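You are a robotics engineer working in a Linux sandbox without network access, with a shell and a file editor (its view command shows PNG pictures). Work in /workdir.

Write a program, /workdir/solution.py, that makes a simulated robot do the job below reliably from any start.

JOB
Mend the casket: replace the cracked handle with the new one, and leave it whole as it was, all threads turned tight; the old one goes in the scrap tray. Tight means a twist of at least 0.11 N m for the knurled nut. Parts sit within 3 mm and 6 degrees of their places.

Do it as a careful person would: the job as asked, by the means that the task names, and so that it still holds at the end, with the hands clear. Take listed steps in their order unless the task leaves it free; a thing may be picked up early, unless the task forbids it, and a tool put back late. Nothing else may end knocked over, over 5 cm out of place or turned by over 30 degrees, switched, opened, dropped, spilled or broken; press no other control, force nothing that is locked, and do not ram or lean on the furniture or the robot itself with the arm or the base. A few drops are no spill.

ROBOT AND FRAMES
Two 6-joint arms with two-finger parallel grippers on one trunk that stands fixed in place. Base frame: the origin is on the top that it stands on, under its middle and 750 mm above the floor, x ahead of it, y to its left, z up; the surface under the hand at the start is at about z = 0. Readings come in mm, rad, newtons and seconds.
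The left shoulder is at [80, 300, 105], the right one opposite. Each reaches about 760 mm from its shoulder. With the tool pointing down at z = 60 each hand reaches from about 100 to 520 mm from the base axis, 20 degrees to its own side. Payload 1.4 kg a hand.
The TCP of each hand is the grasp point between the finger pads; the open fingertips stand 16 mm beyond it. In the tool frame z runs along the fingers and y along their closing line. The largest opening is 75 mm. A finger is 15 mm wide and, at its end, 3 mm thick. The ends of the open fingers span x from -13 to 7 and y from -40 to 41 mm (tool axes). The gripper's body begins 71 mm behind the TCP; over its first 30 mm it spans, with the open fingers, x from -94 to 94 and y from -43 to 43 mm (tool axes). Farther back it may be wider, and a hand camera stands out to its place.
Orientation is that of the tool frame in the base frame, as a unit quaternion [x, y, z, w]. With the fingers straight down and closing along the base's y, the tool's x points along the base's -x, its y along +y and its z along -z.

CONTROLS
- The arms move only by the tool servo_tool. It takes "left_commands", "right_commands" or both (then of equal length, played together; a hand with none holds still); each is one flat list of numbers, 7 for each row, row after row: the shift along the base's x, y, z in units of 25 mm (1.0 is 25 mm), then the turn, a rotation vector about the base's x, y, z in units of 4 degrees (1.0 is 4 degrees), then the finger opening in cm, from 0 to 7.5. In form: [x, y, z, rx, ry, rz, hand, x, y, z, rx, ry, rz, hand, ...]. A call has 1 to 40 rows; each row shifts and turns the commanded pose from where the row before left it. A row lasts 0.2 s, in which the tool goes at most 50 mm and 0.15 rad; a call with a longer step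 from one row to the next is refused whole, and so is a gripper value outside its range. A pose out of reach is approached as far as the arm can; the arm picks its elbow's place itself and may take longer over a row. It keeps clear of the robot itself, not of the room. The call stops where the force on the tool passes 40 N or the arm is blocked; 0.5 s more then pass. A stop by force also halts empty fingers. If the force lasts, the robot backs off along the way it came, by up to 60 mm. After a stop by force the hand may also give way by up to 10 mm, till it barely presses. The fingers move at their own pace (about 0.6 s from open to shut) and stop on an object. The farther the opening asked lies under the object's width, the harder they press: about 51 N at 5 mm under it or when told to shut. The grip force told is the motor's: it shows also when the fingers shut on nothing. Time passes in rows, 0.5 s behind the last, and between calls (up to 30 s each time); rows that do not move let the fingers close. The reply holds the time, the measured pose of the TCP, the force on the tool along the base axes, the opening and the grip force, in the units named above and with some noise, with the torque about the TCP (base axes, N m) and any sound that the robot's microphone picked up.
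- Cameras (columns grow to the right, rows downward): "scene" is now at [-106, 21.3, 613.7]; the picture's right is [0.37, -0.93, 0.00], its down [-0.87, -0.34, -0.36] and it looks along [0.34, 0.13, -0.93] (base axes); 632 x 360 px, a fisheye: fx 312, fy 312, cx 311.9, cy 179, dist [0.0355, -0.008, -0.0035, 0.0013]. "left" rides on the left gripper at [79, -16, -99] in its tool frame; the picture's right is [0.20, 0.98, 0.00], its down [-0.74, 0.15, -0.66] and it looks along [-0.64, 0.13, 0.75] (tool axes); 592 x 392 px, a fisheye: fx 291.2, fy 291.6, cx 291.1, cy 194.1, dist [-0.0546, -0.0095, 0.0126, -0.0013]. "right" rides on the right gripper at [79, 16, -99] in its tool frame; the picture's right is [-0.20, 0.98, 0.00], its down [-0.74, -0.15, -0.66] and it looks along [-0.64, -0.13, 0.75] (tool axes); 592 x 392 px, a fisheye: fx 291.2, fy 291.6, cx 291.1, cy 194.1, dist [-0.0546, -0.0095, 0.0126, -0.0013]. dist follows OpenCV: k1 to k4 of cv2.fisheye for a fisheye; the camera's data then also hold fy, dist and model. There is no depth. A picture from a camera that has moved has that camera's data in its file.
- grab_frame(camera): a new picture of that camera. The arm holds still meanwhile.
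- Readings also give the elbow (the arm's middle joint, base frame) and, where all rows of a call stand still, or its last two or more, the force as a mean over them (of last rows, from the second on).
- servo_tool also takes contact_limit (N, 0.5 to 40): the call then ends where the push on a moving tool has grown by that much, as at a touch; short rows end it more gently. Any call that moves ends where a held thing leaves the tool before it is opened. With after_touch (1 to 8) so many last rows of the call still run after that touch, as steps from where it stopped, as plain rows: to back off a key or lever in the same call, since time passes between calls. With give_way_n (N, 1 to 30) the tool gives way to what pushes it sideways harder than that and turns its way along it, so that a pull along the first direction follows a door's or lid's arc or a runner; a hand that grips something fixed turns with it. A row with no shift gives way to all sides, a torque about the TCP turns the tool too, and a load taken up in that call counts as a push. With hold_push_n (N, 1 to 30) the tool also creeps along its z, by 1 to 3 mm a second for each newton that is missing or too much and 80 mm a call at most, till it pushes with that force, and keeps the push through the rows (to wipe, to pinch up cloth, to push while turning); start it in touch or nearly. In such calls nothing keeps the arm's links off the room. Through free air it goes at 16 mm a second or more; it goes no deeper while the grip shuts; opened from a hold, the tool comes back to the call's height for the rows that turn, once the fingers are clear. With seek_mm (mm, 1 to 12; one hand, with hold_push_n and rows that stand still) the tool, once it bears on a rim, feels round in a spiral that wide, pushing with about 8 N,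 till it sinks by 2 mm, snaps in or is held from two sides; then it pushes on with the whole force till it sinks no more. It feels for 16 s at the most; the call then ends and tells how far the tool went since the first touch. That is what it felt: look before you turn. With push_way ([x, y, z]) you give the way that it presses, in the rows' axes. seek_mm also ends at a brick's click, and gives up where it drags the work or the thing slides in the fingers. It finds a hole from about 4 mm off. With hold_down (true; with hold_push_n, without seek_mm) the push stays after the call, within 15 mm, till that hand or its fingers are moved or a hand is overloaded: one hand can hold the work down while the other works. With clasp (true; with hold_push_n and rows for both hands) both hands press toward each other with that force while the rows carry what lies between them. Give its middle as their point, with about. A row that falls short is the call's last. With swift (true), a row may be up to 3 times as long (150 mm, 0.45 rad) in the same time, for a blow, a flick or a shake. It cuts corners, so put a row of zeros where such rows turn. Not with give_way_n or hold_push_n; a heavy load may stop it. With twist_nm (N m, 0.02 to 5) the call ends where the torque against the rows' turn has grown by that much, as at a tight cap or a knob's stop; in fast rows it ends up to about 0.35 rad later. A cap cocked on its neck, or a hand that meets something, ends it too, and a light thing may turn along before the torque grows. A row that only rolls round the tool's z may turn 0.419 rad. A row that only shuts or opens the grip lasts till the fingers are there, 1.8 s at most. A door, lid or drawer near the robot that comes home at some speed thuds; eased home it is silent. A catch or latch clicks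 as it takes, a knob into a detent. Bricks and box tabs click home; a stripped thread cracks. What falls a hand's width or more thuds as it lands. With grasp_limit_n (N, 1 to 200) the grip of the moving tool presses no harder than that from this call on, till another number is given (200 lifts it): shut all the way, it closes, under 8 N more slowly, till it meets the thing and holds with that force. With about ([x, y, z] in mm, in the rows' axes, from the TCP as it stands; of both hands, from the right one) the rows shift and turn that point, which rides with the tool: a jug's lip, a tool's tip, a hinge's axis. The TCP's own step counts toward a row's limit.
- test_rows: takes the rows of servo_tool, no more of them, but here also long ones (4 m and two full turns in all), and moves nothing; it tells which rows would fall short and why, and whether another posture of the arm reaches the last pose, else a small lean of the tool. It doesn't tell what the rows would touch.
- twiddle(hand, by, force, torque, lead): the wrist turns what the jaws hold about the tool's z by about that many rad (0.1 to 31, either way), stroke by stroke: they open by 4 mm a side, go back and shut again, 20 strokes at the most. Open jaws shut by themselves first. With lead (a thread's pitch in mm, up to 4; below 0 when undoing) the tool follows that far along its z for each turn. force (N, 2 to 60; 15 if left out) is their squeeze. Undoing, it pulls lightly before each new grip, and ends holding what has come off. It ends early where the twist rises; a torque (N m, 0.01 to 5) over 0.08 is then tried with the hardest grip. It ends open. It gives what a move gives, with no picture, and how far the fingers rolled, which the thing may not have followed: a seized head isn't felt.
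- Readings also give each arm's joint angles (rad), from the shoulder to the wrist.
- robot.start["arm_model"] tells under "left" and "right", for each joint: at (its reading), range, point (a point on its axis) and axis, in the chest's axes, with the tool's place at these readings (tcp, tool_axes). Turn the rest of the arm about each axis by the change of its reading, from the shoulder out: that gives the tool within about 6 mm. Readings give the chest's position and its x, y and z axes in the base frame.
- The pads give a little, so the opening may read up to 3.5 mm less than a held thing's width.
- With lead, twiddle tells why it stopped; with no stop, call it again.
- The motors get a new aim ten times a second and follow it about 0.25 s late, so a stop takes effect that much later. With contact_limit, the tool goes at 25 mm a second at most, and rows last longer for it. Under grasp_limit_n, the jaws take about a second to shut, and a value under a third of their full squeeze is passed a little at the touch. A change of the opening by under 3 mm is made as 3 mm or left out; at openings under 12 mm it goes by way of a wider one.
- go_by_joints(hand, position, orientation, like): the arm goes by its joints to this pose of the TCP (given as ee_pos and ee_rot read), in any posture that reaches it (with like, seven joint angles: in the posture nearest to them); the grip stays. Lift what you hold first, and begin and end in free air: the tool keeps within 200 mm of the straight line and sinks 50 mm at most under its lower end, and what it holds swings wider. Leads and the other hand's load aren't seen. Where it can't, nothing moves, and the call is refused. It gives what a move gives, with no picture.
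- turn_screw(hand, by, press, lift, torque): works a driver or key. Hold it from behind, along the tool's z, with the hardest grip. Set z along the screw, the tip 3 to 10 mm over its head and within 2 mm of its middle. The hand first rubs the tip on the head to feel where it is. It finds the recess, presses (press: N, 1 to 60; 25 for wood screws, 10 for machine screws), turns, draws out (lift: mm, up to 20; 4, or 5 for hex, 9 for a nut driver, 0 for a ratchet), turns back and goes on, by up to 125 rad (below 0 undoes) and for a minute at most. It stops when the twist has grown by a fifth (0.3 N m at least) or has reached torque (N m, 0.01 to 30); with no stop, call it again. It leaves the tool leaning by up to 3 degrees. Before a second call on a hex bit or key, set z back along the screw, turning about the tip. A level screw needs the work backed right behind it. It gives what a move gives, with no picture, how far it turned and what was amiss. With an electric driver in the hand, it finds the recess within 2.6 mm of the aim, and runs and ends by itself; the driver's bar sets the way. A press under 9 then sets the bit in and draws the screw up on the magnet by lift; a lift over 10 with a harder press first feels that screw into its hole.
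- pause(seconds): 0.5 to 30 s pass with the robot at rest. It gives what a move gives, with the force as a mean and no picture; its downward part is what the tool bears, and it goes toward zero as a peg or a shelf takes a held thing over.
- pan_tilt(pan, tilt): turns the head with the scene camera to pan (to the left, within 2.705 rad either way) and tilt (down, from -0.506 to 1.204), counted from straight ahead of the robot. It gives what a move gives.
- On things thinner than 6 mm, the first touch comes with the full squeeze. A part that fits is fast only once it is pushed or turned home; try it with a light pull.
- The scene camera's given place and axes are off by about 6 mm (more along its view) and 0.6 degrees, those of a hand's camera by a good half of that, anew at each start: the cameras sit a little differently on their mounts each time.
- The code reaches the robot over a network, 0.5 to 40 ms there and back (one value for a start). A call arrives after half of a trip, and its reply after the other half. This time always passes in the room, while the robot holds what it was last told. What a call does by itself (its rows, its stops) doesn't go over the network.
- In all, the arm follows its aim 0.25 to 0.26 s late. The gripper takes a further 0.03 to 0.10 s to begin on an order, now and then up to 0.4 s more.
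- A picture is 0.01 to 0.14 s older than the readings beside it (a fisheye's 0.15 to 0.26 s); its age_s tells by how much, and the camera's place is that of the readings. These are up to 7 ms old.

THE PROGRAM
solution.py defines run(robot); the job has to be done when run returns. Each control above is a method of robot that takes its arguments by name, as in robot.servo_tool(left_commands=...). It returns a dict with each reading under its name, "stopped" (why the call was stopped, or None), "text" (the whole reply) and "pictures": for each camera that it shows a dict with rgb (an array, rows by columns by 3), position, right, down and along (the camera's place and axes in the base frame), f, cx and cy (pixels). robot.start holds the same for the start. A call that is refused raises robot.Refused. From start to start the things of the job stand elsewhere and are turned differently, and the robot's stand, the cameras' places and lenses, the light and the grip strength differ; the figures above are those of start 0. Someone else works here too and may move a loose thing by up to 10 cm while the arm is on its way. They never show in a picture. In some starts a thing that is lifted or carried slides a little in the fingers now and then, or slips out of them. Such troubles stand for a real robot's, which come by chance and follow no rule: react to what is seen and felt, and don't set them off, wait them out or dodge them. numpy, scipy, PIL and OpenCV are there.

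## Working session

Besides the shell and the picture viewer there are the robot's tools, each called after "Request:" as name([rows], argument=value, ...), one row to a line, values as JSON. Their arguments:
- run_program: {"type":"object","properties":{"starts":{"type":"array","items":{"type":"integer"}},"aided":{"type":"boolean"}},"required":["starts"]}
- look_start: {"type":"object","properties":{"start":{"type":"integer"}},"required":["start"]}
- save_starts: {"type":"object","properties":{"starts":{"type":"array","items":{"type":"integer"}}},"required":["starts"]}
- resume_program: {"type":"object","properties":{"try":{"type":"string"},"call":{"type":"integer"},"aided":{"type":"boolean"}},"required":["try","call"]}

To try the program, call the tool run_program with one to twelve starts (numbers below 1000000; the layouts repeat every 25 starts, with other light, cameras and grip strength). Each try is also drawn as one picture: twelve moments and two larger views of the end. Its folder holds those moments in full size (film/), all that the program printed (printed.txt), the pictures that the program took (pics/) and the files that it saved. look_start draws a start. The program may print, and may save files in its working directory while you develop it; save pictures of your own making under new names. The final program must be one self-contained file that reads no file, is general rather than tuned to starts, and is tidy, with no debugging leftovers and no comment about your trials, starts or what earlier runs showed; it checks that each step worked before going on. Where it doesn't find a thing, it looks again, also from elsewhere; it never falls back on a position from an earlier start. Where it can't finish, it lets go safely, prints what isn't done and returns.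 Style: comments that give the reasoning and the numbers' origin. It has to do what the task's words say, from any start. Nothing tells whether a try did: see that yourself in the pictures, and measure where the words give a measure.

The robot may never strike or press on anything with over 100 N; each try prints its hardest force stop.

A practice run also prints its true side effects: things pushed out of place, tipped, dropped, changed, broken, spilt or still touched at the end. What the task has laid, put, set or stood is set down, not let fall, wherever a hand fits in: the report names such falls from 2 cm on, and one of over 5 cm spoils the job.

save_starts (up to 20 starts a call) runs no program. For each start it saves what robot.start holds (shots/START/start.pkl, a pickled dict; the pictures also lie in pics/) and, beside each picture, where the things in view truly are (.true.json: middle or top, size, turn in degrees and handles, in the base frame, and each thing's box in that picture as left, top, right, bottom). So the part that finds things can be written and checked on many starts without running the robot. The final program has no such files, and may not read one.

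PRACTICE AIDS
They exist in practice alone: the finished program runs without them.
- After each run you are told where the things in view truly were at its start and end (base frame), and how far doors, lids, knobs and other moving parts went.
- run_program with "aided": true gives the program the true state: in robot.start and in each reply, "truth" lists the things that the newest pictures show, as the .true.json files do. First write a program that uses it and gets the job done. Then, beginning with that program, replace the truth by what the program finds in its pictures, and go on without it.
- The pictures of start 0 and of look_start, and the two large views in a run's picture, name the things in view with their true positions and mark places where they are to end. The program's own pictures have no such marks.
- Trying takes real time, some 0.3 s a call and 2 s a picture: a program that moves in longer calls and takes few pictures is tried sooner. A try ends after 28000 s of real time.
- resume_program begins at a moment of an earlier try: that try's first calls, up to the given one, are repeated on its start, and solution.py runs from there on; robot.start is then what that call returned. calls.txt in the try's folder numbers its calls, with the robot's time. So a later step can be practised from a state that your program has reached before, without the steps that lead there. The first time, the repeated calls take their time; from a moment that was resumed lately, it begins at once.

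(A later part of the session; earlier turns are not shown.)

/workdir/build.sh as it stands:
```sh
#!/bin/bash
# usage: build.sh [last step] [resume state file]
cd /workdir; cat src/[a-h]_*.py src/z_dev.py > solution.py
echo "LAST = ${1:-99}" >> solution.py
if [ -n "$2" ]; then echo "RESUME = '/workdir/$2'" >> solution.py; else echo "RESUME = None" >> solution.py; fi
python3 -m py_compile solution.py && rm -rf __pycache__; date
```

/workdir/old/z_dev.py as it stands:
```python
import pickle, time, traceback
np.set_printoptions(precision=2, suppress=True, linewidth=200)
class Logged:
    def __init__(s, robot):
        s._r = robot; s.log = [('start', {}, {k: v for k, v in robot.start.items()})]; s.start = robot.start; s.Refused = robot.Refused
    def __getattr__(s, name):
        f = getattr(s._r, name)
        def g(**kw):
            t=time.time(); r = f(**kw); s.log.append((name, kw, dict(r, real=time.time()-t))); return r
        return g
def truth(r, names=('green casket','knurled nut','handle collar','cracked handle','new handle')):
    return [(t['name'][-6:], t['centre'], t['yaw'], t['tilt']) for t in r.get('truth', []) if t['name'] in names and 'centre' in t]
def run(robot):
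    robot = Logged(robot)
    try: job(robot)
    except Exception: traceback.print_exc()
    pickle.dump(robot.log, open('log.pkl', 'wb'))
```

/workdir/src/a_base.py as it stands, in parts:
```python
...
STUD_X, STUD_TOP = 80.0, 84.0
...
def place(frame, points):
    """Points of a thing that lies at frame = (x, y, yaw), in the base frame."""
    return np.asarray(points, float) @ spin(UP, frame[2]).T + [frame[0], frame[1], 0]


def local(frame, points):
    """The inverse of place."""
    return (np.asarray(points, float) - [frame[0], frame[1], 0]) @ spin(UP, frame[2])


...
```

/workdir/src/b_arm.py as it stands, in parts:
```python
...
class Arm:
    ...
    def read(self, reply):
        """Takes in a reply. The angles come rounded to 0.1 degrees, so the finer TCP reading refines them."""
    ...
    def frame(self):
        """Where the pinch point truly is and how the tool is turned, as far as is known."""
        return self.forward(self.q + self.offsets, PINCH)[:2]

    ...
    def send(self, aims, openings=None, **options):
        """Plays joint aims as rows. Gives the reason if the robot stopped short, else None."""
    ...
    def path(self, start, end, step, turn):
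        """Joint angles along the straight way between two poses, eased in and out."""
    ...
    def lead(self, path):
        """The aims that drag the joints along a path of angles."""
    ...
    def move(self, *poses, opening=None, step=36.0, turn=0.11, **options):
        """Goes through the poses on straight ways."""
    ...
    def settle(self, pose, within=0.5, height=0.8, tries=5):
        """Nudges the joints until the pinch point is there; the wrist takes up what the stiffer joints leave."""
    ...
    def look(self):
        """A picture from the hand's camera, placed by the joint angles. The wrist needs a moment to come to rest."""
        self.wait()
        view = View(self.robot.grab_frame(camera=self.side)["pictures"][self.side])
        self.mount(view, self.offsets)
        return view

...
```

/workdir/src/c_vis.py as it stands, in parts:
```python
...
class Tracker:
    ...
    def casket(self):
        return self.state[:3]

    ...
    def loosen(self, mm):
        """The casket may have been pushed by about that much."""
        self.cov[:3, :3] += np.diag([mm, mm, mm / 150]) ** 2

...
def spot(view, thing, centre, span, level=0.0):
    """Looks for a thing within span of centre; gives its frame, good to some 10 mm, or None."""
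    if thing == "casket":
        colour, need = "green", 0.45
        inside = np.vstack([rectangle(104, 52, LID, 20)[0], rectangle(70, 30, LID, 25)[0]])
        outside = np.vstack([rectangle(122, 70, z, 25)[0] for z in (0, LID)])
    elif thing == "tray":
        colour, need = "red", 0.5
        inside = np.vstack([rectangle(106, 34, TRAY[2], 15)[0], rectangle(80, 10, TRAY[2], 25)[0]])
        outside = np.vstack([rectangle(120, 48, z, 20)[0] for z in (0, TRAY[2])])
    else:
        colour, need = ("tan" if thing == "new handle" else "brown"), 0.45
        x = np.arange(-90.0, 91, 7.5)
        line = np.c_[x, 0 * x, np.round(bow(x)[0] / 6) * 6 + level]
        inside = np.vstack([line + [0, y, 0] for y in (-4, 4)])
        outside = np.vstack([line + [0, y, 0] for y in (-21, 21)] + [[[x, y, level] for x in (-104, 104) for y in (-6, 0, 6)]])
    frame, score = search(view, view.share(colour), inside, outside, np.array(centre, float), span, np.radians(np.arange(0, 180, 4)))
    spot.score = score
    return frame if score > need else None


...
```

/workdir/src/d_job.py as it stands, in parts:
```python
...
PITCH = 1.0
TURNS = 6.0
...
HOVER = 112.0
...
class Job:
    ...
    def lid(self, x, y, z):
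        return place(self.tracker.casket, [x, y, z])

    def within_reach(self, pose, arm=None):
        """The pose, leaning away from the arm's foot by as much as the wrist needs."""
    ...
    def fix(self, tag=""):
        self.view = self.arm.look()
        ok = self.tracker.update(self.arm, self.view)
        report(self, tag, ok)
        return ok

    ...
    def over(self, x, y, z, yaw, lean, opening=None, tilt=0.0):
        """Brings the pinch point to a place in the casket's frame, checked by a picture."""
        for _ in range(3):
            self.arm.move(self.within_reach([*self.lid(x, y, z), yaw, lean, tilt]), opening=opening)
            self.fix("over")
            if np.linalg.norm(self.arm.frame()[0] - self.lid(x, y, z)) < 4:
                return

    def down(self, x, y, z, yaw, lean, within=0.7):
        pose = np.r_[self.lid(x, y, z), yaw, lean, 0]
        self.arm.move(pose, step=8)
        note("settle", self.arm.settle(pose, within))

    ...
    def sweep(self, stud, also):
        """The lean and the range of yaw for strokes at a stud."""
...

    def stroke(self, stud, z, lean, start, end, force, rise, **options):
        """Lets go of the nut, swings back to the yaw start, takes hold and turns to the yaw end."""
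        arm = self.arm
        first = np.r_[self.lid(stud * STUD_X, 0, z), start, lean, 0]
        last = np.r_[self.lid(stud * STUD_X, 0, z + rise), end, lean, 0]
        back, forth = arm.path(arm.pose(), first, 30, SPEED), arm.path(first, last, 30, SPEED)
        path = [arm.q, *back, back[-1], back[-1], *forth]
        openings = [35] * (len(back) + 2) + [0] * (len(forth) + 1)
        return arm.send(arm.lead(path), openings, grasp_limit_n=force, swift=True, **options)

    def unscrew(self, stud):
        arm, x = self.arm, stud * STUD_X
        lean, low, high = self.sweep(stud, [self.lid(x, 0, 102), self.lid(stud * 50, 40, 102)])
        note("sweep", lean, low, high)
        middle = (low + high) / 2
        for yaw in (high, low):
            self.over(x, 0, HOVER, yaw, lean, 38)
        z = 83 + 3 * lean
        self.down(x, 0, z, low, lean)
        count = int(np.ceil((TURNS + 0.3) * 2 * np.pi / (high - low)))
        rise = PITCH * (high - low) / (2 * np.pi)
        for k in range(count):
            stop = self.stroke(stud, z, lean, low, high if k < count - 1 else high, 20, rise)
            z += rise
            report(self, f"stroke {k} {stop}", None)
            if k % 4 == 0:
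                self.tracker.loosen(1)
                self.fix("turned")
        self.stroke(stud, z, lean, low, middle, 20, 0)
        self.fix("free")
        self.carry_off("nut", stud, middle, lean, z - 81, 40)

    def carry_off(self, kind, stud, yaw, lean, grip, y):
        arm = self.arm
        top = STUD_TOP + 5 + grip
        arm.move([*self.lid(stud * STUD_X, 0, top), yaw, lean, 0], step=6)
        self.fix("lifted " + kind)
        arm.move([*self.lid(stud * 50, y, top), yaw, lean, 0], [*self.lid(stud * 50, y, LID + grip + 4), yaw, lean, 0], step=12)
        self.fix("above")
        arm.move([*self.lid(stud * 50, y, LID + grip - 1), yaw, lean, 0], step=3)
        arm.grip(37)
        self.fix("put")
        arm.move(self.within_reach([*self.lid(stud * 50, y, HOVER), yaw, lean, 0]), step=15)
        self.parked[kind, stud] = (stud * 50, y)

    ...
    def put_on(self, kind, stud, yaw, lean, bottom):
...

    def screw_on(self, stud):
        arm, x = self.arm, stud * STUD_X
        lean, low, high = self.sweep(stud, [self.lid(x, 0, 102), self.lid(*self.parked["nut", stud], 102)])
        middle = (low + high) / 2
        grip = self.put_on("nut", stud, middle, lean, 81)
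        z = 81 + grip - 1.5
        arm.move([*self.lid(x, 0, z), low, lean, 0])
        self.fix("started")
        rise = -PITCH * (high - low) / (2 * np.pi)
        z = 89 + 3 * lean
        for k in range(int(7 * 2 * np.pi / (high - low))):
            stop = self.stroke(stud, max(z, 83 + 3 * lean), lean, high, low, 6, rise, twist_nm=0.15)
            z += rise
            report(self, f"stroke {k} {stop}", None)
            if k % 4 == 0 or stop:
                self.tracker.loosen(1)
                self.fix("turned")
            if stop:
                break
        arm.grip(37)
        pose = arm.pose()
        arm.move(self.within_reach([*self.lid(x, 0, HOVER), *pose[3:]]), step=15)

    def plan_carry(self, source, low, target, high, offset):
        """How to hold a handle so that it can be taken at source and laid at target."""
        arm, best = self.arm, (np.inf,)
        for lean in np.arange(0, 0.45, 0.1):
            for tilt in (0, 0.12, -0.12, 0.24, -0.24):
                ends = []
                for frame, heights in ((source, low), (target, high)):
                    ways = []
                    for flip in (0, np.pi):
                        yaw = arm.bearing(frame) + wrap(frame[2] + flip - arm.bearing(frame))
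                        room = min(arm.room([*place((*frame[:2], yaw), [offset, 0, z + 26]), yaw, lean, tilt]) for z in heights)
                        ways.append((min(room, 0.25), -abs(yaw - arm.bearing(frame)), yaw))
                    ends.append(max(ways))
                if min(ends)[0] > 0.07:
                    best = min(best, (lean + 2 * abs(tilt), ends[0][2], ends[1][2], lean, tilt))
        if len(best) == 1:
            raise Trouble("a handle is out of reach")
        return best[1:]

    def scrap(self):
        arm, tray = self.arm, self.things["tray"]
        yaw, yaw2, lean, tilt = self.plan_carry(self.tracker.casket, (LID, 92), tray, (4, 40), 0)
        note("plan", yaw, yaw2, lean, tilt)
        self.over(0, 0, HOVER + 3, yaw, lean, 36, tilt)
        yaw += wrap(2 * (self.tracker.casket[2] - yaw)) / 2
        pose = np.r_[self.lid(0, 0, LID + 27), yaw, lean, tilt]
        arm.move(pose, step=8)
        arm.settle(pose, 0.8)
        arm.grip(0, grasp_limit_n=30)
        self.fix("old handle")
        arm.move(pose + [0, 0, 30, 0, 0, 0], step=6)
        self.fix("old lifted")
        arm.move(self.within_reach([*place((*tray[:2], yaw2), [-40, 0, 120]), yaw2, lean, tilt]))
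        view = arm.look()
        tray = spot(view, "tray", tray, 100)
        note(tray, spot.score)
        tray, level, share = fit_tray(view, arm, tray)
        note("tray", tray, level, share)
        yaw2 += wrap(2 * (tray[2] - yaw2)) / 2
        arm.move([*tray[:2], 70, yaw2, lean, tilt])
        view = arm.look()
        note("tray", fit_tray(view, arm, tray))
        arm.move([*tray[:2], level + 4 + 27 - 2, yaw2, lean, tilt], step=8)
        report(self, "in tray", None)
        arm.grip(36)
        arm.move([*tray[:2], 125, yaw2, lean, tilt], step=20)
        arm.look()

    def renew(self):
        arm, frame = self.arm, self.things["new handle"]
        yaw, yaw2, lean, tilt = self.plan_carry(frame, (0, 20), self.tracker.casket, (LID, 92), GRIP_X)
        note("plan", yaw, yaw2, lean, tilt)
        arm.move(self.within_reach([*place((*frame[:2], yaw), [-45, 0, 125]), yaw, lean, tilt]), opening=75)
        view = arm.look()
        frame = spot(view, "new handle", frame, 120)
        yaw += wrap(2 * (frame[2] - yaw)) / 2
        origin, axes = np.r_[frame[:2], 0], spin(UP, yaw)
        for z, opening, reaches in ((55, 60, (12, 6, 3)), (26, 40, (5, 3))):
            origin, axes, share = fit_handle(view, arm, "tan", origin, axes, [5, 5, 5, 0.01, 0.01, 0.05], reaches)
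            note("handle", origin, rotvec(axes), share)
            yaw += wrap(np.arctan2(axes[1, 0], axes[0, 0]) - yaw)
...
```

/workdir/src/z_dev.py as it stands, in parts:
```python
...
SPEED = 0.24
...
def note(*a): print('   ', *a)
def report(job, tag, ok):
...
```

```bash
cd /workdir && python3 - <<'EOF'
import re
s=open('src/d_job.py').read()
a=s.index('    def stroke('); b=s.index('    def carry_off(')
s=s[:a]+'''    def stroke(self, stud, z, lean, start, end, force, rise, **options):
        """Lets go of the nut, swings back to the yaw start, takes hold and turns to the yaw end."""
        arm = self.arm
        first = np.r_[self.lid(stud * STUD_X, 0, z), start, lean, 0]
        last = np.r_[self.lid(stud * STUD_X, 0, z + rise), end, lean, 0]
        arm.send(arm.lead([arm.q, *arm.path(arm.pose(), first + np.r_[self.bias, 0, 0, 0], 30, SPEED)]), 35, swift=True)
        error = first[:3] - arm.frame()[0]
        self.bias = np.clip(self.bias + 0.6 * error, -4, 4)
        self.err = error
        if abs(error[2]) > 2 or np.linalg.norm(error[:2]) > 3.5:
            arm.settle(first, 2, 1.2, 2)
        return arm.send(arm.lead([arm.q, *arm.path(first, last, 30, SPEED)]), 0, grasp_limit_n=force, swift=True, **options)

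    def unscrew(self, stud):
        arm, x = self.arm, stud * STUD_X
        lean, low, high = self.sweep(stud, [self.lid(x, 0, 104), self.lid(stud * 50, 40, 104)])
        note("sweep", lean, low, high)
        middle = (low + high) / 2
        for yaw in (high, low):
            self.over(x, 0, HOVER, yaw, lean, 38)
        z = 84.5 + 3 * lean
        self.down(x, 0, z, low, lean, 1.5)
        self.fix("at nut")
        self.bias = np.zeros(3)
        count = int(np.ceil((TURNS + 0.3) * 2 * np.pi / (high - low)))
        rise = PITCH * (high - low) / (2 * np.pi)
        for k in range(count):
            stop = self.stroke(stud, z, lean, low, high if k < count - 1 else high, 20, rise)
            z += 0.8 * rise
            report(self, f"stroke {k} {stop} {z:.1f} {self.err}", None)
            if k % 4 == 0:
                self.tracker.loosen(1)
                self.fix("turned")
        self.stroke(stud, z, lean, low, middle, 20, 0)
        self.fix("free")
        self.carry_off("nut", stud, middle, lean, z - 81, 40)

'''+s[b:]
a=s.index('    def screw_on('); b=s.index('    def plan_carry(')
s=s[:a]+'''    def screw_on(self, stud):
        arm, x = self.arm, stud * STUD_X
        lean, low, high = self.sweep(stud, [self.lid(x, 0, 102), self.lid(*self.parked["nut", stud], 102)])
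        middle = (low + high) / 2
        grip = self.put_on("nut", stud, middle, lean, 81)
        z = 81 + grip - 1.5
        arm.move([*self.lid(x, 0, z), low, lean, 0])
        self.fix("started")
        rise = -PITCH * (high - low) / (2 * np.pi)
        z = 89 + 3 * lean
        self.bias = np.zeros(3)
        for k in range(int(7.2 * 2 * np.pi / (high - low))):
            stop = self.stroke(stud, max(z, 84.5 + 3 * lean), lean, high, low, 5, rise)
            z += rise
            report(self, f"stroke {k} {stop} {self.err} G{arm.reply['left_grip_force']}", None)
            if k % 4 == 0 or stop:
                self.tracker.loosen(1)
                self.fix("turned")
        for force in (0, 3, 5, 8, 11, 15, 20) if stud > 0 else (0, 8):
            first = np.r_[self.lid(x, 0, 84.5 + 3 * lean), middle + 0.7, lean, 0]
            arm.grip(35)
            arm.move(first)
            arm.settle(first, 0.8)
            if force:
                arm.grip(0, grasp_limit_n=force)
            for j in range(1, 6):
                arm.send(arm.lead(arm.path(first - [0, 0, 0, 0.25 * (j - 1), 0, 0], first - [0, 0, 0, 0.25 * j, 0, 0], 30, 0.07)))
                report(self, f"test {force} {j} G{arm.reply['left_grip_force']} lag {((arm.aim - arm.q) * 1e3).round()}", None)
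            self.tracker.loosen(2)
            self.fix("tested")
        arm.grip(37)
        pose = arm.pose()
        arm.move(self.within_reach([*self.lid(x, 0, HOVER), *pose[3:]]), step=15)

'''+s[b:]
s=s.replace('''        arm.move(self.within_reach([*place((*tray[:2], yaw2), [-40, 0, 120]), yaw2, lean, tilt]))
        view = arm.look()
        tray = spot(view, "tray", tray, 100)''','''        side = np.sign(local((*tray[:2], yaw2), [*self.tracker.casket[:2], 0])[1])
        arm.move(self.within_reach([*place((*tray[:2], yaw2), [15, 75 * side, 130]), yaw2, lean, tilt]))
        view = arm.look()
        tray = spot(view, "tray", tray, 100)''')
s=s.replace("        arm.move([*tray[:2], 70, yaw2, lean, tilt])\n","        arm.move(self.within_reach([*tray[:2], 122, yaw2, lean, tilt]), [*tray[:2], 70, yaw2, lean, tilt])\n")
s=s.replace("        arm.move([*tray[:2], 125, yaw2, lean, tilt], step=20)","        arm.move(self.within_reach([*tray[:2], 125, yaw2, lean, tilt]), step=20)")
s=s.replace("[-45, 0, 125]), yaw, lean, tilt]), opening=75)","[0, 0, 135]), yaw, lean, tilt]), opening=75)")
s=s.replace("< 4:\n                return","< 7:\n                return")
open('src/d_job.py','w').write(s)
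s=open('src/c_vis.py').read()
s=s.replace('colour, need = "red", 0.5','colour, need = "red", 0.35')
open('src/c_vis.py','w').write(s)
EOF
./build.sh
```

```text
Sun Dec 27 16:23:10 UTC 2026
```

Request:
run_program(starts=[0,3,9,10,20,12,30,41], aided=true)

```text
start 0: the program ran to its end; ended at 914 s after 568 calls; force stops 0; side effects: none; picture: runs/012_start0/film.png
truly, at the start (base frame, mm): green casket middle [201.0, 122.0, 42.0], turned -92.0 degrees; new handle middle [387.0, 112.0, 18.0], turned 56.0 degrees; knurled nut middle [205.0, 202.0, 81.0], turned -92.0 degrees; knurled nut middle [199.0, 42.0, 81.0], turned -92.0 degrees; cracked handle middle [202.0, 122.0, 79.0], turned -92.0 degrees; scrap tray top [245.0, 367.0, 4.0], turned -90.0 degrees; red box bag middle [395.0, -380.0, 56.0], turned -90.0 degrees; corner guard middle [352.0, -188.0, 21.0], turned 180.0 degrees; leather rosette middle [417.0, -155.0, 27.0], turned -90.0 degrees; corner guard middle [292.0, -188.0, 21.0], turned 180.0 degrees; peg board middle [357.0, -155.0, 15.0], turned -90.0 degrees; scrap tray middle [245.0, 367.0, 13.0], turned -90.0 degrees; corner guard middle [352.0, -122.0, 21.0], turned 90.0 degrees; corner guard middle [292.0, -122.0, 21.0], turned 90.0 degrees; beeswax stick middle [370.0, 520.0, 28.0], turned -82.0 degrees; leaflet middle [639.0, -380.0, 133.0], turned -90.0 degrees
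truly, at the end (base frame, mm): green casket middle [196.0, 118.0, 42.0], turned -92.0 degrees; new handle middle [198.0, 119.0, 80.0], turned -92.0 degrees; handle collar middle [211.0, 222.0, 68.0], turned -89.0 degrees; handle collar middle [196.0, 39.0, 71.0], turned -158.0 degrees; knurled nut middle [174.0, 257.0, 7.0], turned -123.0 degrees; knurled nut middle [145.0, 14.0, 69.0], turned 89.0 degrees; cracked handle middle [240.0, 369.0, 22.0], turned 0.0 degrees; scrap tray top [245.0, 367.0, 4.0], turned -90.0 degrees; red box bag middle [395.0, -380.0, 56.0], turned -90.0 degrees; scrap tray middle [245.0, 367.0, 13.0], turned -90.0 degrees; black spindle nut middle [290.0, 510.0, 8.0], turned -90.0 degrees; beeswax stick middle [370.0, 520.0, 28.0], turned -82.0 degrees; felt buff middle [310.0, 590.0, 9.0], turned -90.0 degrees; corner guard middle [292.0, -188.0, 21.0], turned 180.0 degrees; corner guard middle [352.0, -188.0, 21.0], turned 180.0 degrees; steel collar middle [135.0, 610.0, 5.0], turned -90.0 degrees
== step 10 done at call 567
== step 11 done at call 568
real 694.0010981559753 cpu 26.296958151

start 3: the program ran to its end; ended at 831 s after 507 calls; force stops 0; side effects: none; picture: runs/012_start3/film.png
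truly, at the start (base frame, mm): green casket middle [164.0, 38.0, 42.0], turned -115.0 degrees; new handle middle [381.0, 48.0, 18.0], turned 144.0 degrees; knurled nut middle [199.0, 110.0, 81.0], turned -115.0 degrees; knurled nut middle [132.0, -35.0, 81.0], turned -115.0 degrees; cracked handle middle [166.0, 37.0, 79.0], turned -115.0 degrees; scrap tray top [245.0, 267.0, 4.0], turned -90.0 degrees; leather rosette middle [417.0, -255.0, 27.0], turned -90.0 degrees; corner guard middle [352.0, -288.0, 21.0], turned 180.0 degrees; peg board middle [357.0, -255.0, 15.0], turned -90.0 degrees; corner guard middle [352.0, -222.0, 21.0], turned 90.0 degrees; corner guard middle [292.0, -288.0, 21.0], turned 180.0 degrees; beeswax stick middle [370.0, 420.0, 28.0], turned -82.0 degrees; corner guard middle [292.0, -222.0, 21.0], turned 90.0 degrees; scrap tray middle [245.0, 267.0, 13.0], turned -90.0 degrees; black spindle nut middle [290.0, 410.0, 8.0], turned -90.0 degrees; red box bag middle [395.0, -480.0, 56.0], turned -90.0 degrees
truly, at the end (base frame, mm): green casket middle [165.0, 42.0, 42.0], turned -116.0 degrees; new handle middle [166.0, 41.0, 80.0], turned 65.0 degrees; handle collar middle [233.0, 175.0, 4.0], turned -117.0 degrees; handle collar middle [131.0, -30.0, 71.0], turned -117.0 degrees; knurled nut middle [201.0, 113.0, 81.0], turned 36.0 degrees; knurled nut middle [131.0, -31.0, 81.0], turned 29.0 degrees; cracked handle middle [234.0, 260.0, 22.0], turned 0.0 degrees; scrap tray top [245.0, 267.0, 4.0], turned -90.0 degrees; red box bag middle [395.0, -480.0, 56.0], turned -90.0 degrees; corner guard middle [292.0, -288.0, 21.0], turned 180.0 degrees; corner guard middle [352.0, -288.0, 21.0], turned 180.0 degrees; peg board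 middle [357.0, -255.0, 15.0], turned -90.0 degrees; corner guard middle [292.0, -222.0, 21.0], turned 90.0 degrees; corner guard middle [352.0, -222.0, 21.0], turned 90.0 degrees; leather rosette middle [417.0, -255.0, 27.0], turned -90.0 degrees; scrap tray middle [245.0, 267.0, 13.0], turned -90.0 degrees
Refused: row 1 steps farther than a row can; nothing moved
real 652.4895253181458 cpu 24.641391672

start 9: the program ran to its end; ended at 741 s after 483 calls; force stops 0; side effects: case handle old is still touched; picture: runs/012_start9/film.png
truly, at the start (base frame, mm): green casket middle [357.0, 20.0, 42.0], turned -91.0 degrees; new handle middle [169.0, 99.0, 18.0], turned 137.0 degrees; handle collar middle [360.0, 100.0, 71.0], turned -91.0 degrees; handle collar middle [357.0, -60.0, 71.0], turned -91.0 degrees; knurled nut middle [360.0, 100.0, 81.0], turned -91.0 degrees; knurled nut middle [357.0, -60.0, 81.0], turned -91.0 degrees; cracked handle middle [359.0, 20.0, 79.0], turned -91.0 degrees; scrap tray top [245.0, 317.0, 4.0], turned -90.0 degrees; corner guard middle [352.0, -238.0, 21.0], turned 180.0 degrees; leather rosette middle [417.0, -205.0, 27.0], turned -90.0 degrees; red box bag middle [395.0, -430.0, 56.0], turned -90.0 degrees; peg board middle [357.0, -205.0, 15.0], turned -90.0 degrees; corner guard middle [292.0, -238.0, 21.0], turned 180.0 degrees; corner guard middle [352.0, -172.0, 21.0], turned 90.0 degrees; scrap tray middle [245.0, 317.0, 13.0], turned -90.0 degrees; corner guard middle [292.0, -172.0, 21.0], turned 90.0 degrees
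truly, at the end (base frame, mm): green casket middle [304.0, 39.0, 42.0], turned -108.0 degrees; new handle middle [453.0, 103.0, 11.0], turned 94.0 degrees; handle collar middle [359.0, 70.0, 66.0], turned -110.0 degrees; handle collar middle [280.0, -38.0, 71.0], turned -127.0 degrees; knurled nut middle [285.0, 98.0, 69.0], turned 77.0 degrees; knurled nut middle [294.0, 127.0, 69.0], turned 86.0 degrees; cracked handle middle [305.0, 38.0, 80.0], turned -108.0 degrees; scrap tray top [245.0, 317.0, 4.0], turned -90.0 degrees; red box bag middle [395.0, -430.0, 56.0], turned -90.0 degrees; leaflet middle [572.0, 108.0, 133.0], turned -85.0 degrees; corner guard middle [292.0, -238.0, 21.0], turned 180.0 degrees; scrap tray middle [245.0, 317.0, 13.0], turned -90.0 degrees; corner guard middle [352.0, -238.0, 21.0], turned 180.0 degrees; peg board middle [357.0, -205.0, 15.0], turned -90.0 degrees; corner guard middle [292.0, -172.0, 21.0], turned 90.0 degrees; leather rosette middle [417.0, -205.0, 27.0], turned -90.0 degrees
Refused: row 1 steps farther than a row can; nothing moved
real 698.0148108005524 cpu 23.070035886

start 10: the program ran to its end; ended at 898 s after 554 calls; force stops 0; side effects: none; picture: runs/012_start10/film.png
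truly, at the start (base frame, mm): green casket middle [281.0, 152.0, 42.0], turned -94.0 degrees; new handle middle [421.0, 140.0, 18.0], turned 91.0 degrees; handle collar middle [288.0, 232.0, 71.0], turned -94.0 degrees; knurled nut middle [288.0, 232.0, 81.0], turned -94.0 degrees; knurled nut middle [277.0, 73.0, 81.0], turned -94.0 degrees; cracked handle middle [283.0, 152.0, 79.0], turned -94.0 degrees; scrap tray top [245.0, 367.0, 4.0], turned -90.0 degrees; red box bag middle [395.0, -380.0, 56.0], turned -90.0 degrees; corner guard middle [352.0, -188.0, 21.0], turned 180.0 degrees; leather rosette middle [417.0, -155.0, 27.0], turned -90.0 degrees; corner guard middle [292.0, -188.0, 21.0], turned 180.0 degrees; peg board middle [357.0, -155.0, 15.0], turned -90.0 degrees; leaflet middle [563.0, 189.0, 133.0], turned -92.0 degrees; scrap tray middle [245.0, 367.0, 13.0], turned -90.0 degrees; corner guard middle [352.0, -122.0, 21.0], turned 90.0 degrees; corner guard middle [292.0, -122.0, 21.0], turned 90.0 degrees
truly, at the end (base frame, mm): green casket middle [277.0, 160.0, 42.0], turned -94.0 degrees; new handle middle [328.0, 268.0, 65.0], turned 66.0 degrees; handle collar middle [284.0, 239.0, 66.0], turned -121.0 degrees; handle collar middle [261.0, 91.0, 66.0], turned -89.0 degrees; knurled nut middle [273.0, 80.0, 81.0], turned -10.0 degrees; cracked handle middle [234.0, 362.0, 22.0], turned 0.0 degrees; scrap tray top [245.0, 367.0, 4.0], turned -90.0 degrees; red box bag middle [395.0, -380.0, 56.0], turned -90.0 degrees; scrap tray middle [245.0, 367.0, 13.0], turned -90.0 degrees; black spindle nut middle [290.0, 510.0, 8.0], turned -90.0 degrees; beeswax stick middle [370.0, 520.0, 28.0], turned -82.0 degrees; felt buff middle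 [310.0, 590.0, 9.0], turned -90.0 degrees; corner guard middle [292.0, -188.0, 21.0], turned 180.0 degrees; corner guard middle [352.0, -188.0, 21.0], turned 180.0 degrees; orange guide nut middle [390.0, 595.0, 8.0], turned -90.0 degrees; steel collar middle [135.0, 610.0, 5.0], turned -90.0 degrees
== step 10 done at call 553
== step 11 done at call 554
real 698.8589382171631 cpu 25.643976824

start 20: the program ran to its end; ended at 351 s after 203 calls; force stops 0; side effects: none; picture: runs/012_start20/film.png
truly, at the start (base frame, mm): green casket middle [231.0, 79.0, 42.0], turned -88.0 degrees; new handle middle [367.0, -116.0, 18.0], turned -13.0 degrees; knurled nut middle [229.0, 159.0, 81.0], turned -88.0 degrees; knurled nut middle [235.0, -1.0, 81.0], turned -88.0 degrees; cracked handle middle [232.0, 79.0, 79.0], turned -88.0 degrees; scrap tray top [245.0, 267.0, 4.0], turned -90.0 degrees; leather rosette middle [417.0, -255.0, 27.0], turned -90.0 degrees; corner guard middle [352.0, -288.0, 21.0], turned 180.0 degrees; peg board middle [357.0, -255.0, 15.0], turned -90.0 degrees; corner guard middle [352.0, -222.0, 21.0], turned 90.0 degrees; corner guard middle [292.0, -288.0, 21.0], turned 180.0 degrees; beeswax stick middle [370.0, 420.0, 28.0], turned -82.0 degrees; corner guard middle [292.0, -222.0, 21.0], turned 90.0 degrees; scrap tray middle [245.0, 267.0, 13.0], turned -90.0 degrees; black spindle nut middle [290.0, 410.0, 8.0], turned -90.0 degrees; red box bag middle [395.0, -480.0, 56.0], turned -90.0 degrees
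truly, at the end (base frame, mm): green casket middle [229.0, 81.0, 42.0], turned -88.0 degrees; new handle middle [367.0, -116.0, 18.0], turned -13.0 degrees; handle collar middle [268.0, 36.0, 66.0], turned -93.0 degrees; knurled nut middle [186.0, 130.0, 69.0], turned 1.0 degrees; knurled nut middle [192.0, 28.0, 69.0], turned -2.0 degrees; cracked handle middle [231.0, 264.0, 22.0], turned 0.0 degrees; corner guard middle [352.0, -222.0, 21.0], turned 90.0 degrees; corner guard middle [292.0, -222.0, 21.0], turned 90.0 degrees; peg board middle [357.0, -255.0, 15.0], turned -90.0 degrees; leather rosette middle [417.0, -255.0, 27.0], turned -90.0 degrees; corner guard middle [352.0, -288.0, 21.0], turned 180.0 degrees; red box bag middle [395.0, -480.0, 56.0], turned -90.0 degrees; corner guard middle [292.0, -288.0, 21.0], turned 180.0 degrees; leaflet middle [586.0, -8.0, 133.0], turned -91.0 degrees; leaflet middle [639.0, -480.0, 133.0], turned -90.0 degrees; scrap tray middle [245.0, 267.0, 13.0], turned -90.0 degrees
    raise Trouble(f"the {self.side} arm has no way to {np.round(end[:3])}")
<run_path>.Trouble: the left arm has no way to [ 362. -115.   22.]
real 315.18185663223267 cpu 12.457137774

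start 12: the program ran to its end; ended at 661 s after 415 calls; force stops 0; side effects: none; picture: runs/012_start12/film.png
truly, at the start (base frame, mm): green casket middle [330.0, 68.0, 42.0], turned -93.0 degrees; new handle middle [171.0, 141.0, 18.0], turned -125.0 degrees; handle collar middle [337.0, 148.0, 71.0], turned -93.0 degrees; knurled nut middle [337.0, 148.0, 81.0], turned -93.0 degrees; knurled nut middle [327.0, -12.0, 81.0], turned -93.0 degrees; cracked handle middle [332.0, 68.0, 79.0], turned -93.0 degrees; scrap tray top [245.0, 317.0, 4.0], turned -90.0 degrees; corner guard middle [352.0, -238.0, 21.0], turned 180.0 degrees; leather rosette middle [417.0, -205.0, 27.0], turned -90.0 degrees; peg board middle [357.0, -205.0, 15.0], turned -90.0 degrees; red box bag middle [395.0, -430.0, 56.0], turned -90.0 degrees; corner guard middle [292.0, -238.0, 21.0], turned 180.0 degrees; corner guard middle [352.0, -172.0, 21.0], turned 90.0 degrees; scrap tray middle [245.0, 317.0, 13.0], turned -90.0 degrees; corner guard middle [292.0, -172.0, 21.0], turned 90.0 degrees; beeswax stick middle [370.0, 470.0, 28.0], turned -82.0 degrees
truly, at the end (base frame, mm): green casket middle [326.0, 69.0, 42.0], turned -94.0 degrees; new handle middle [328.0, 69.0, 80.0], turned -94.0 degrees; handle collar middle [333.0, 149.0, 71.0], turned -94.0 degrees; handle collar middle [322.0, -10.0, 71.0], turned -92.0 degrees; knurled nut middle [333.0, 149.0, 81.0], turned -71.0 degrees; knurled nut middle [284.0, 22.0, 69.0], turned -5.0 degrees; cracked handle middle [230.0, 309.0, 22.0], turned 0.0 degrees; scrap tray top [245.0, 317.0, 4.0], turned -90.0 degrees; red box bag middle [395.0, -430.0, 56.0], turned -90.0 degrees; scrap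 tray middle [245.0, 317.0, 13.0], turned -90.0 degrees; corner guard middle [292.0, -238.0, 21.0], turned 180.0 degrees; corner guard middle [352.0, -238.0, 21.0], turned 180.0 degrees; peg board middle [357.0, -205.0, 15.0], turned -90.0 degrees; corner guard middle [292.0, -172.0, 21.0], turned 90.0 degrees; leather rosette middle [417.0, -205.0, 27.0], turned -90.0 degrees; leaflet middle [591.0, 13.0, 133.0], turned -87.0 degrees
Refused: row 1 steps farther than a row can; nothing moved
real 563.5044620037079 cpu 20.606497468

start 30: the program ran to its end; ended at 399 s after 246 calls; force stops 0; side effects: none; picture: runs/012_start30/film.png
truly, at the start (base frame, mm): green casket middle [275.0, 139.0, 42.0], turned -97.0 degrees; new handle middle [318.0, -73.0, 18.0], turned 20.0 degrees; handle collar middle [287.0, 218.0, 71.0], turned -97.0 degrees; knurled nut middle [287.0, 218.0, 81.0], turned -97.0 degrees; knurled nut middle [266.0, 59.0, 81.0], turned -97.0 degrees; cracked handle middle [276.0, 139.0, 79.0], turned -97.0 degrees; scrap tray top [245.0, 317.0, 4.0], turned -90.0 degrees; corner guard middle [352.0, -238.0, 21.0], turned 180.0 degrees; leather rosette middle [417.0, -205.0, 27.0], turned -90.0 degrees; peg board middle [357.0, -205.0, 15.0], turned -90.0 degrees; red box bag middle [395.0, -430.0, 56.0], turned -90.0 degrees; corner guard middle [292.0, -238.0, 21.0], turned 180.0 degrees; corner guard middle [352.0, -172.0, 21.0], turned 90.0 degrees; scrap tray middle [245.0, 317.0, 13.0], turned -90.0 degrees; corner guard middle [292.0, -172.0, 21.0], turned 90.0 degrees; beeswax stick middle [370.0, 470.0, 28.0], turned -82.0 degrees
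truly, at the end (base frame, mm): green casket middle [275.0, 140.0, 42.0], turned -97.0 degrees; new handle middle [300.0, 144.0, 77.0], turned 82.0 degrees; handle collar middle [324.0, 187.0, 66.0], turned -97.0 degrees; handle collar middle [309.0, 83.0, 66.0], turned -99.0 degrees; knurled nut middle [243.0, 193.0, 69.0], turned 79.0 degrees; knurled nut middle [231.0, 93.0, 69.0], turned 53.0 degrees; cracked handle middle [237.0, 307.0, 22.0], turned 0.0 degrees; scrap tray top [245.0, 317.0, 4.0], turned -90.0 degrees; red box bag middle [395.0, -430.0, 56.0], turned -90.0 degrees; scrap tray middle [245.0, 317.0, 13.0], turned -90.0 degrees; corner guard middle [292.0, -238.0, 21.0], turned 180.0 degrees; corner guard middle [352.0, -238.0, 21.0], turned 180.0 degrees; peg board middle [357.0, -205.0, 15.0], turned -90.0 degrees; leaflet middle [589.0, 67.0, 133.0], turned -98.0 degrees; corner guard middle [292.0, -172.0, 21.0], turned 90.0 degrees; leather rosette middle [417.0, -205.0, 27.0], turned -90.0 degrees
    raise Trouble(f"the {self.side} arm was stopped: {stop}")
<run_path>.Trouble: the left arm was stopped: stopped in row 4 (left hand): the held thing left the tool; the commanded pose is now the measured one
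real 330.1239721775055 cpu 13.971881249

start 41: the program ran to its end; ended at 926 s after 562 calls; force stops 0; side effects: none; picture: runs/012_start41/film.png
truly, at the start (base frame, mm): green casket middle [373.0, 259.0, 42.0], turned -106.0 degrees; new handle middle [208.0, 19.0, 18.0], turned 19.0 degrees; handle collar middle [396.0, 336.0, 71.0], turned -106.0 degrees; handle collar middle [352.0, 182.0, 71.0], turned -106.0 degrees; knurled nut middle [396.0, 336.0, 81.0], turned -106.0 degrees; knurled nut middle [352.0, 182.0, 81.0], turned -106.0 degrees; cracked handle middle [374.0, 259.0, 79.0], turned -106.0 degrees; scrap tray top [200.0, 207.0, 4.0], turned -169.0 degrees; red box bag middle [395.0, -330.0, 56.0], turned -90.0 degrees; corner guard middle [352.0, -138.0, 21.0], turned 180.0 degrees; leaflet middle [592.0, 202.0, 133.0], turned -92.0 degrees; corner guard middle [292.0, -138.0, 21.0], turned 180.0 degrees; leather rosette middle [417.0, -105.0, 27.0], turned -90.0 degrees; peg board middle [357.0, -105.0, 15.0], turned -90.0 degrees; leaflet middle [639.0, -330.0, 133.0], turned -90.0 degrees; scrap tray middle [200.0, 207.0, 13.0], turned -169.0 degrees
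truly, at the end (base frame, mm): green casket middle [371.0, 256.0, 42.0], turned -103.0 degrees; new handle middle [372.0, 255.0, 80.0], turned 77.0 degrees; handle collar middle [391.0, 333.0, 71.0], turned -110.0 degrees; handle collar middle [324.0, 187.0, 66.0], turned -109.0 degrees; knurled nut middle [84.0, 515.0, 7.0], turned 120.0 degrees; knurled nut middle [334.0, -34.0, 12.0], turned -46.0 degrees; cracked handle middle [208.0, 153.0, 34.0], turned 101.0 degrees; scrap tray top [200.0, 207.0, 4.0], turned -169.0 degrees; red box bag middle [395.0, -330.0, 56.0], turned -90.0 degrees; black spindle nut middle [290.0, 560.0, 8.0], turned -90.0 degrees; beeswax stick middle [370.0, 570.0, 28.0], turned -82.0 degrees; scrap tray middle [200.0, 207.0, 13.0], turned -169.0 degrees; corner guard middle [292.0, -138.0, 21.0], turned 180.0 degrees; steel collar middle [145.0, 590.0, 5.0], turned -90.0 degrees; corner guard middle [352.0, -138.0, 21.0], turned 180.0 degrees; orange guide nut middle [390.0, 645.0, 8.0], turned -90.0 degrees
== step 10 done at call 561
== step 11 done at call 562
real 675.3418061733246 cpu 26.022904047
```

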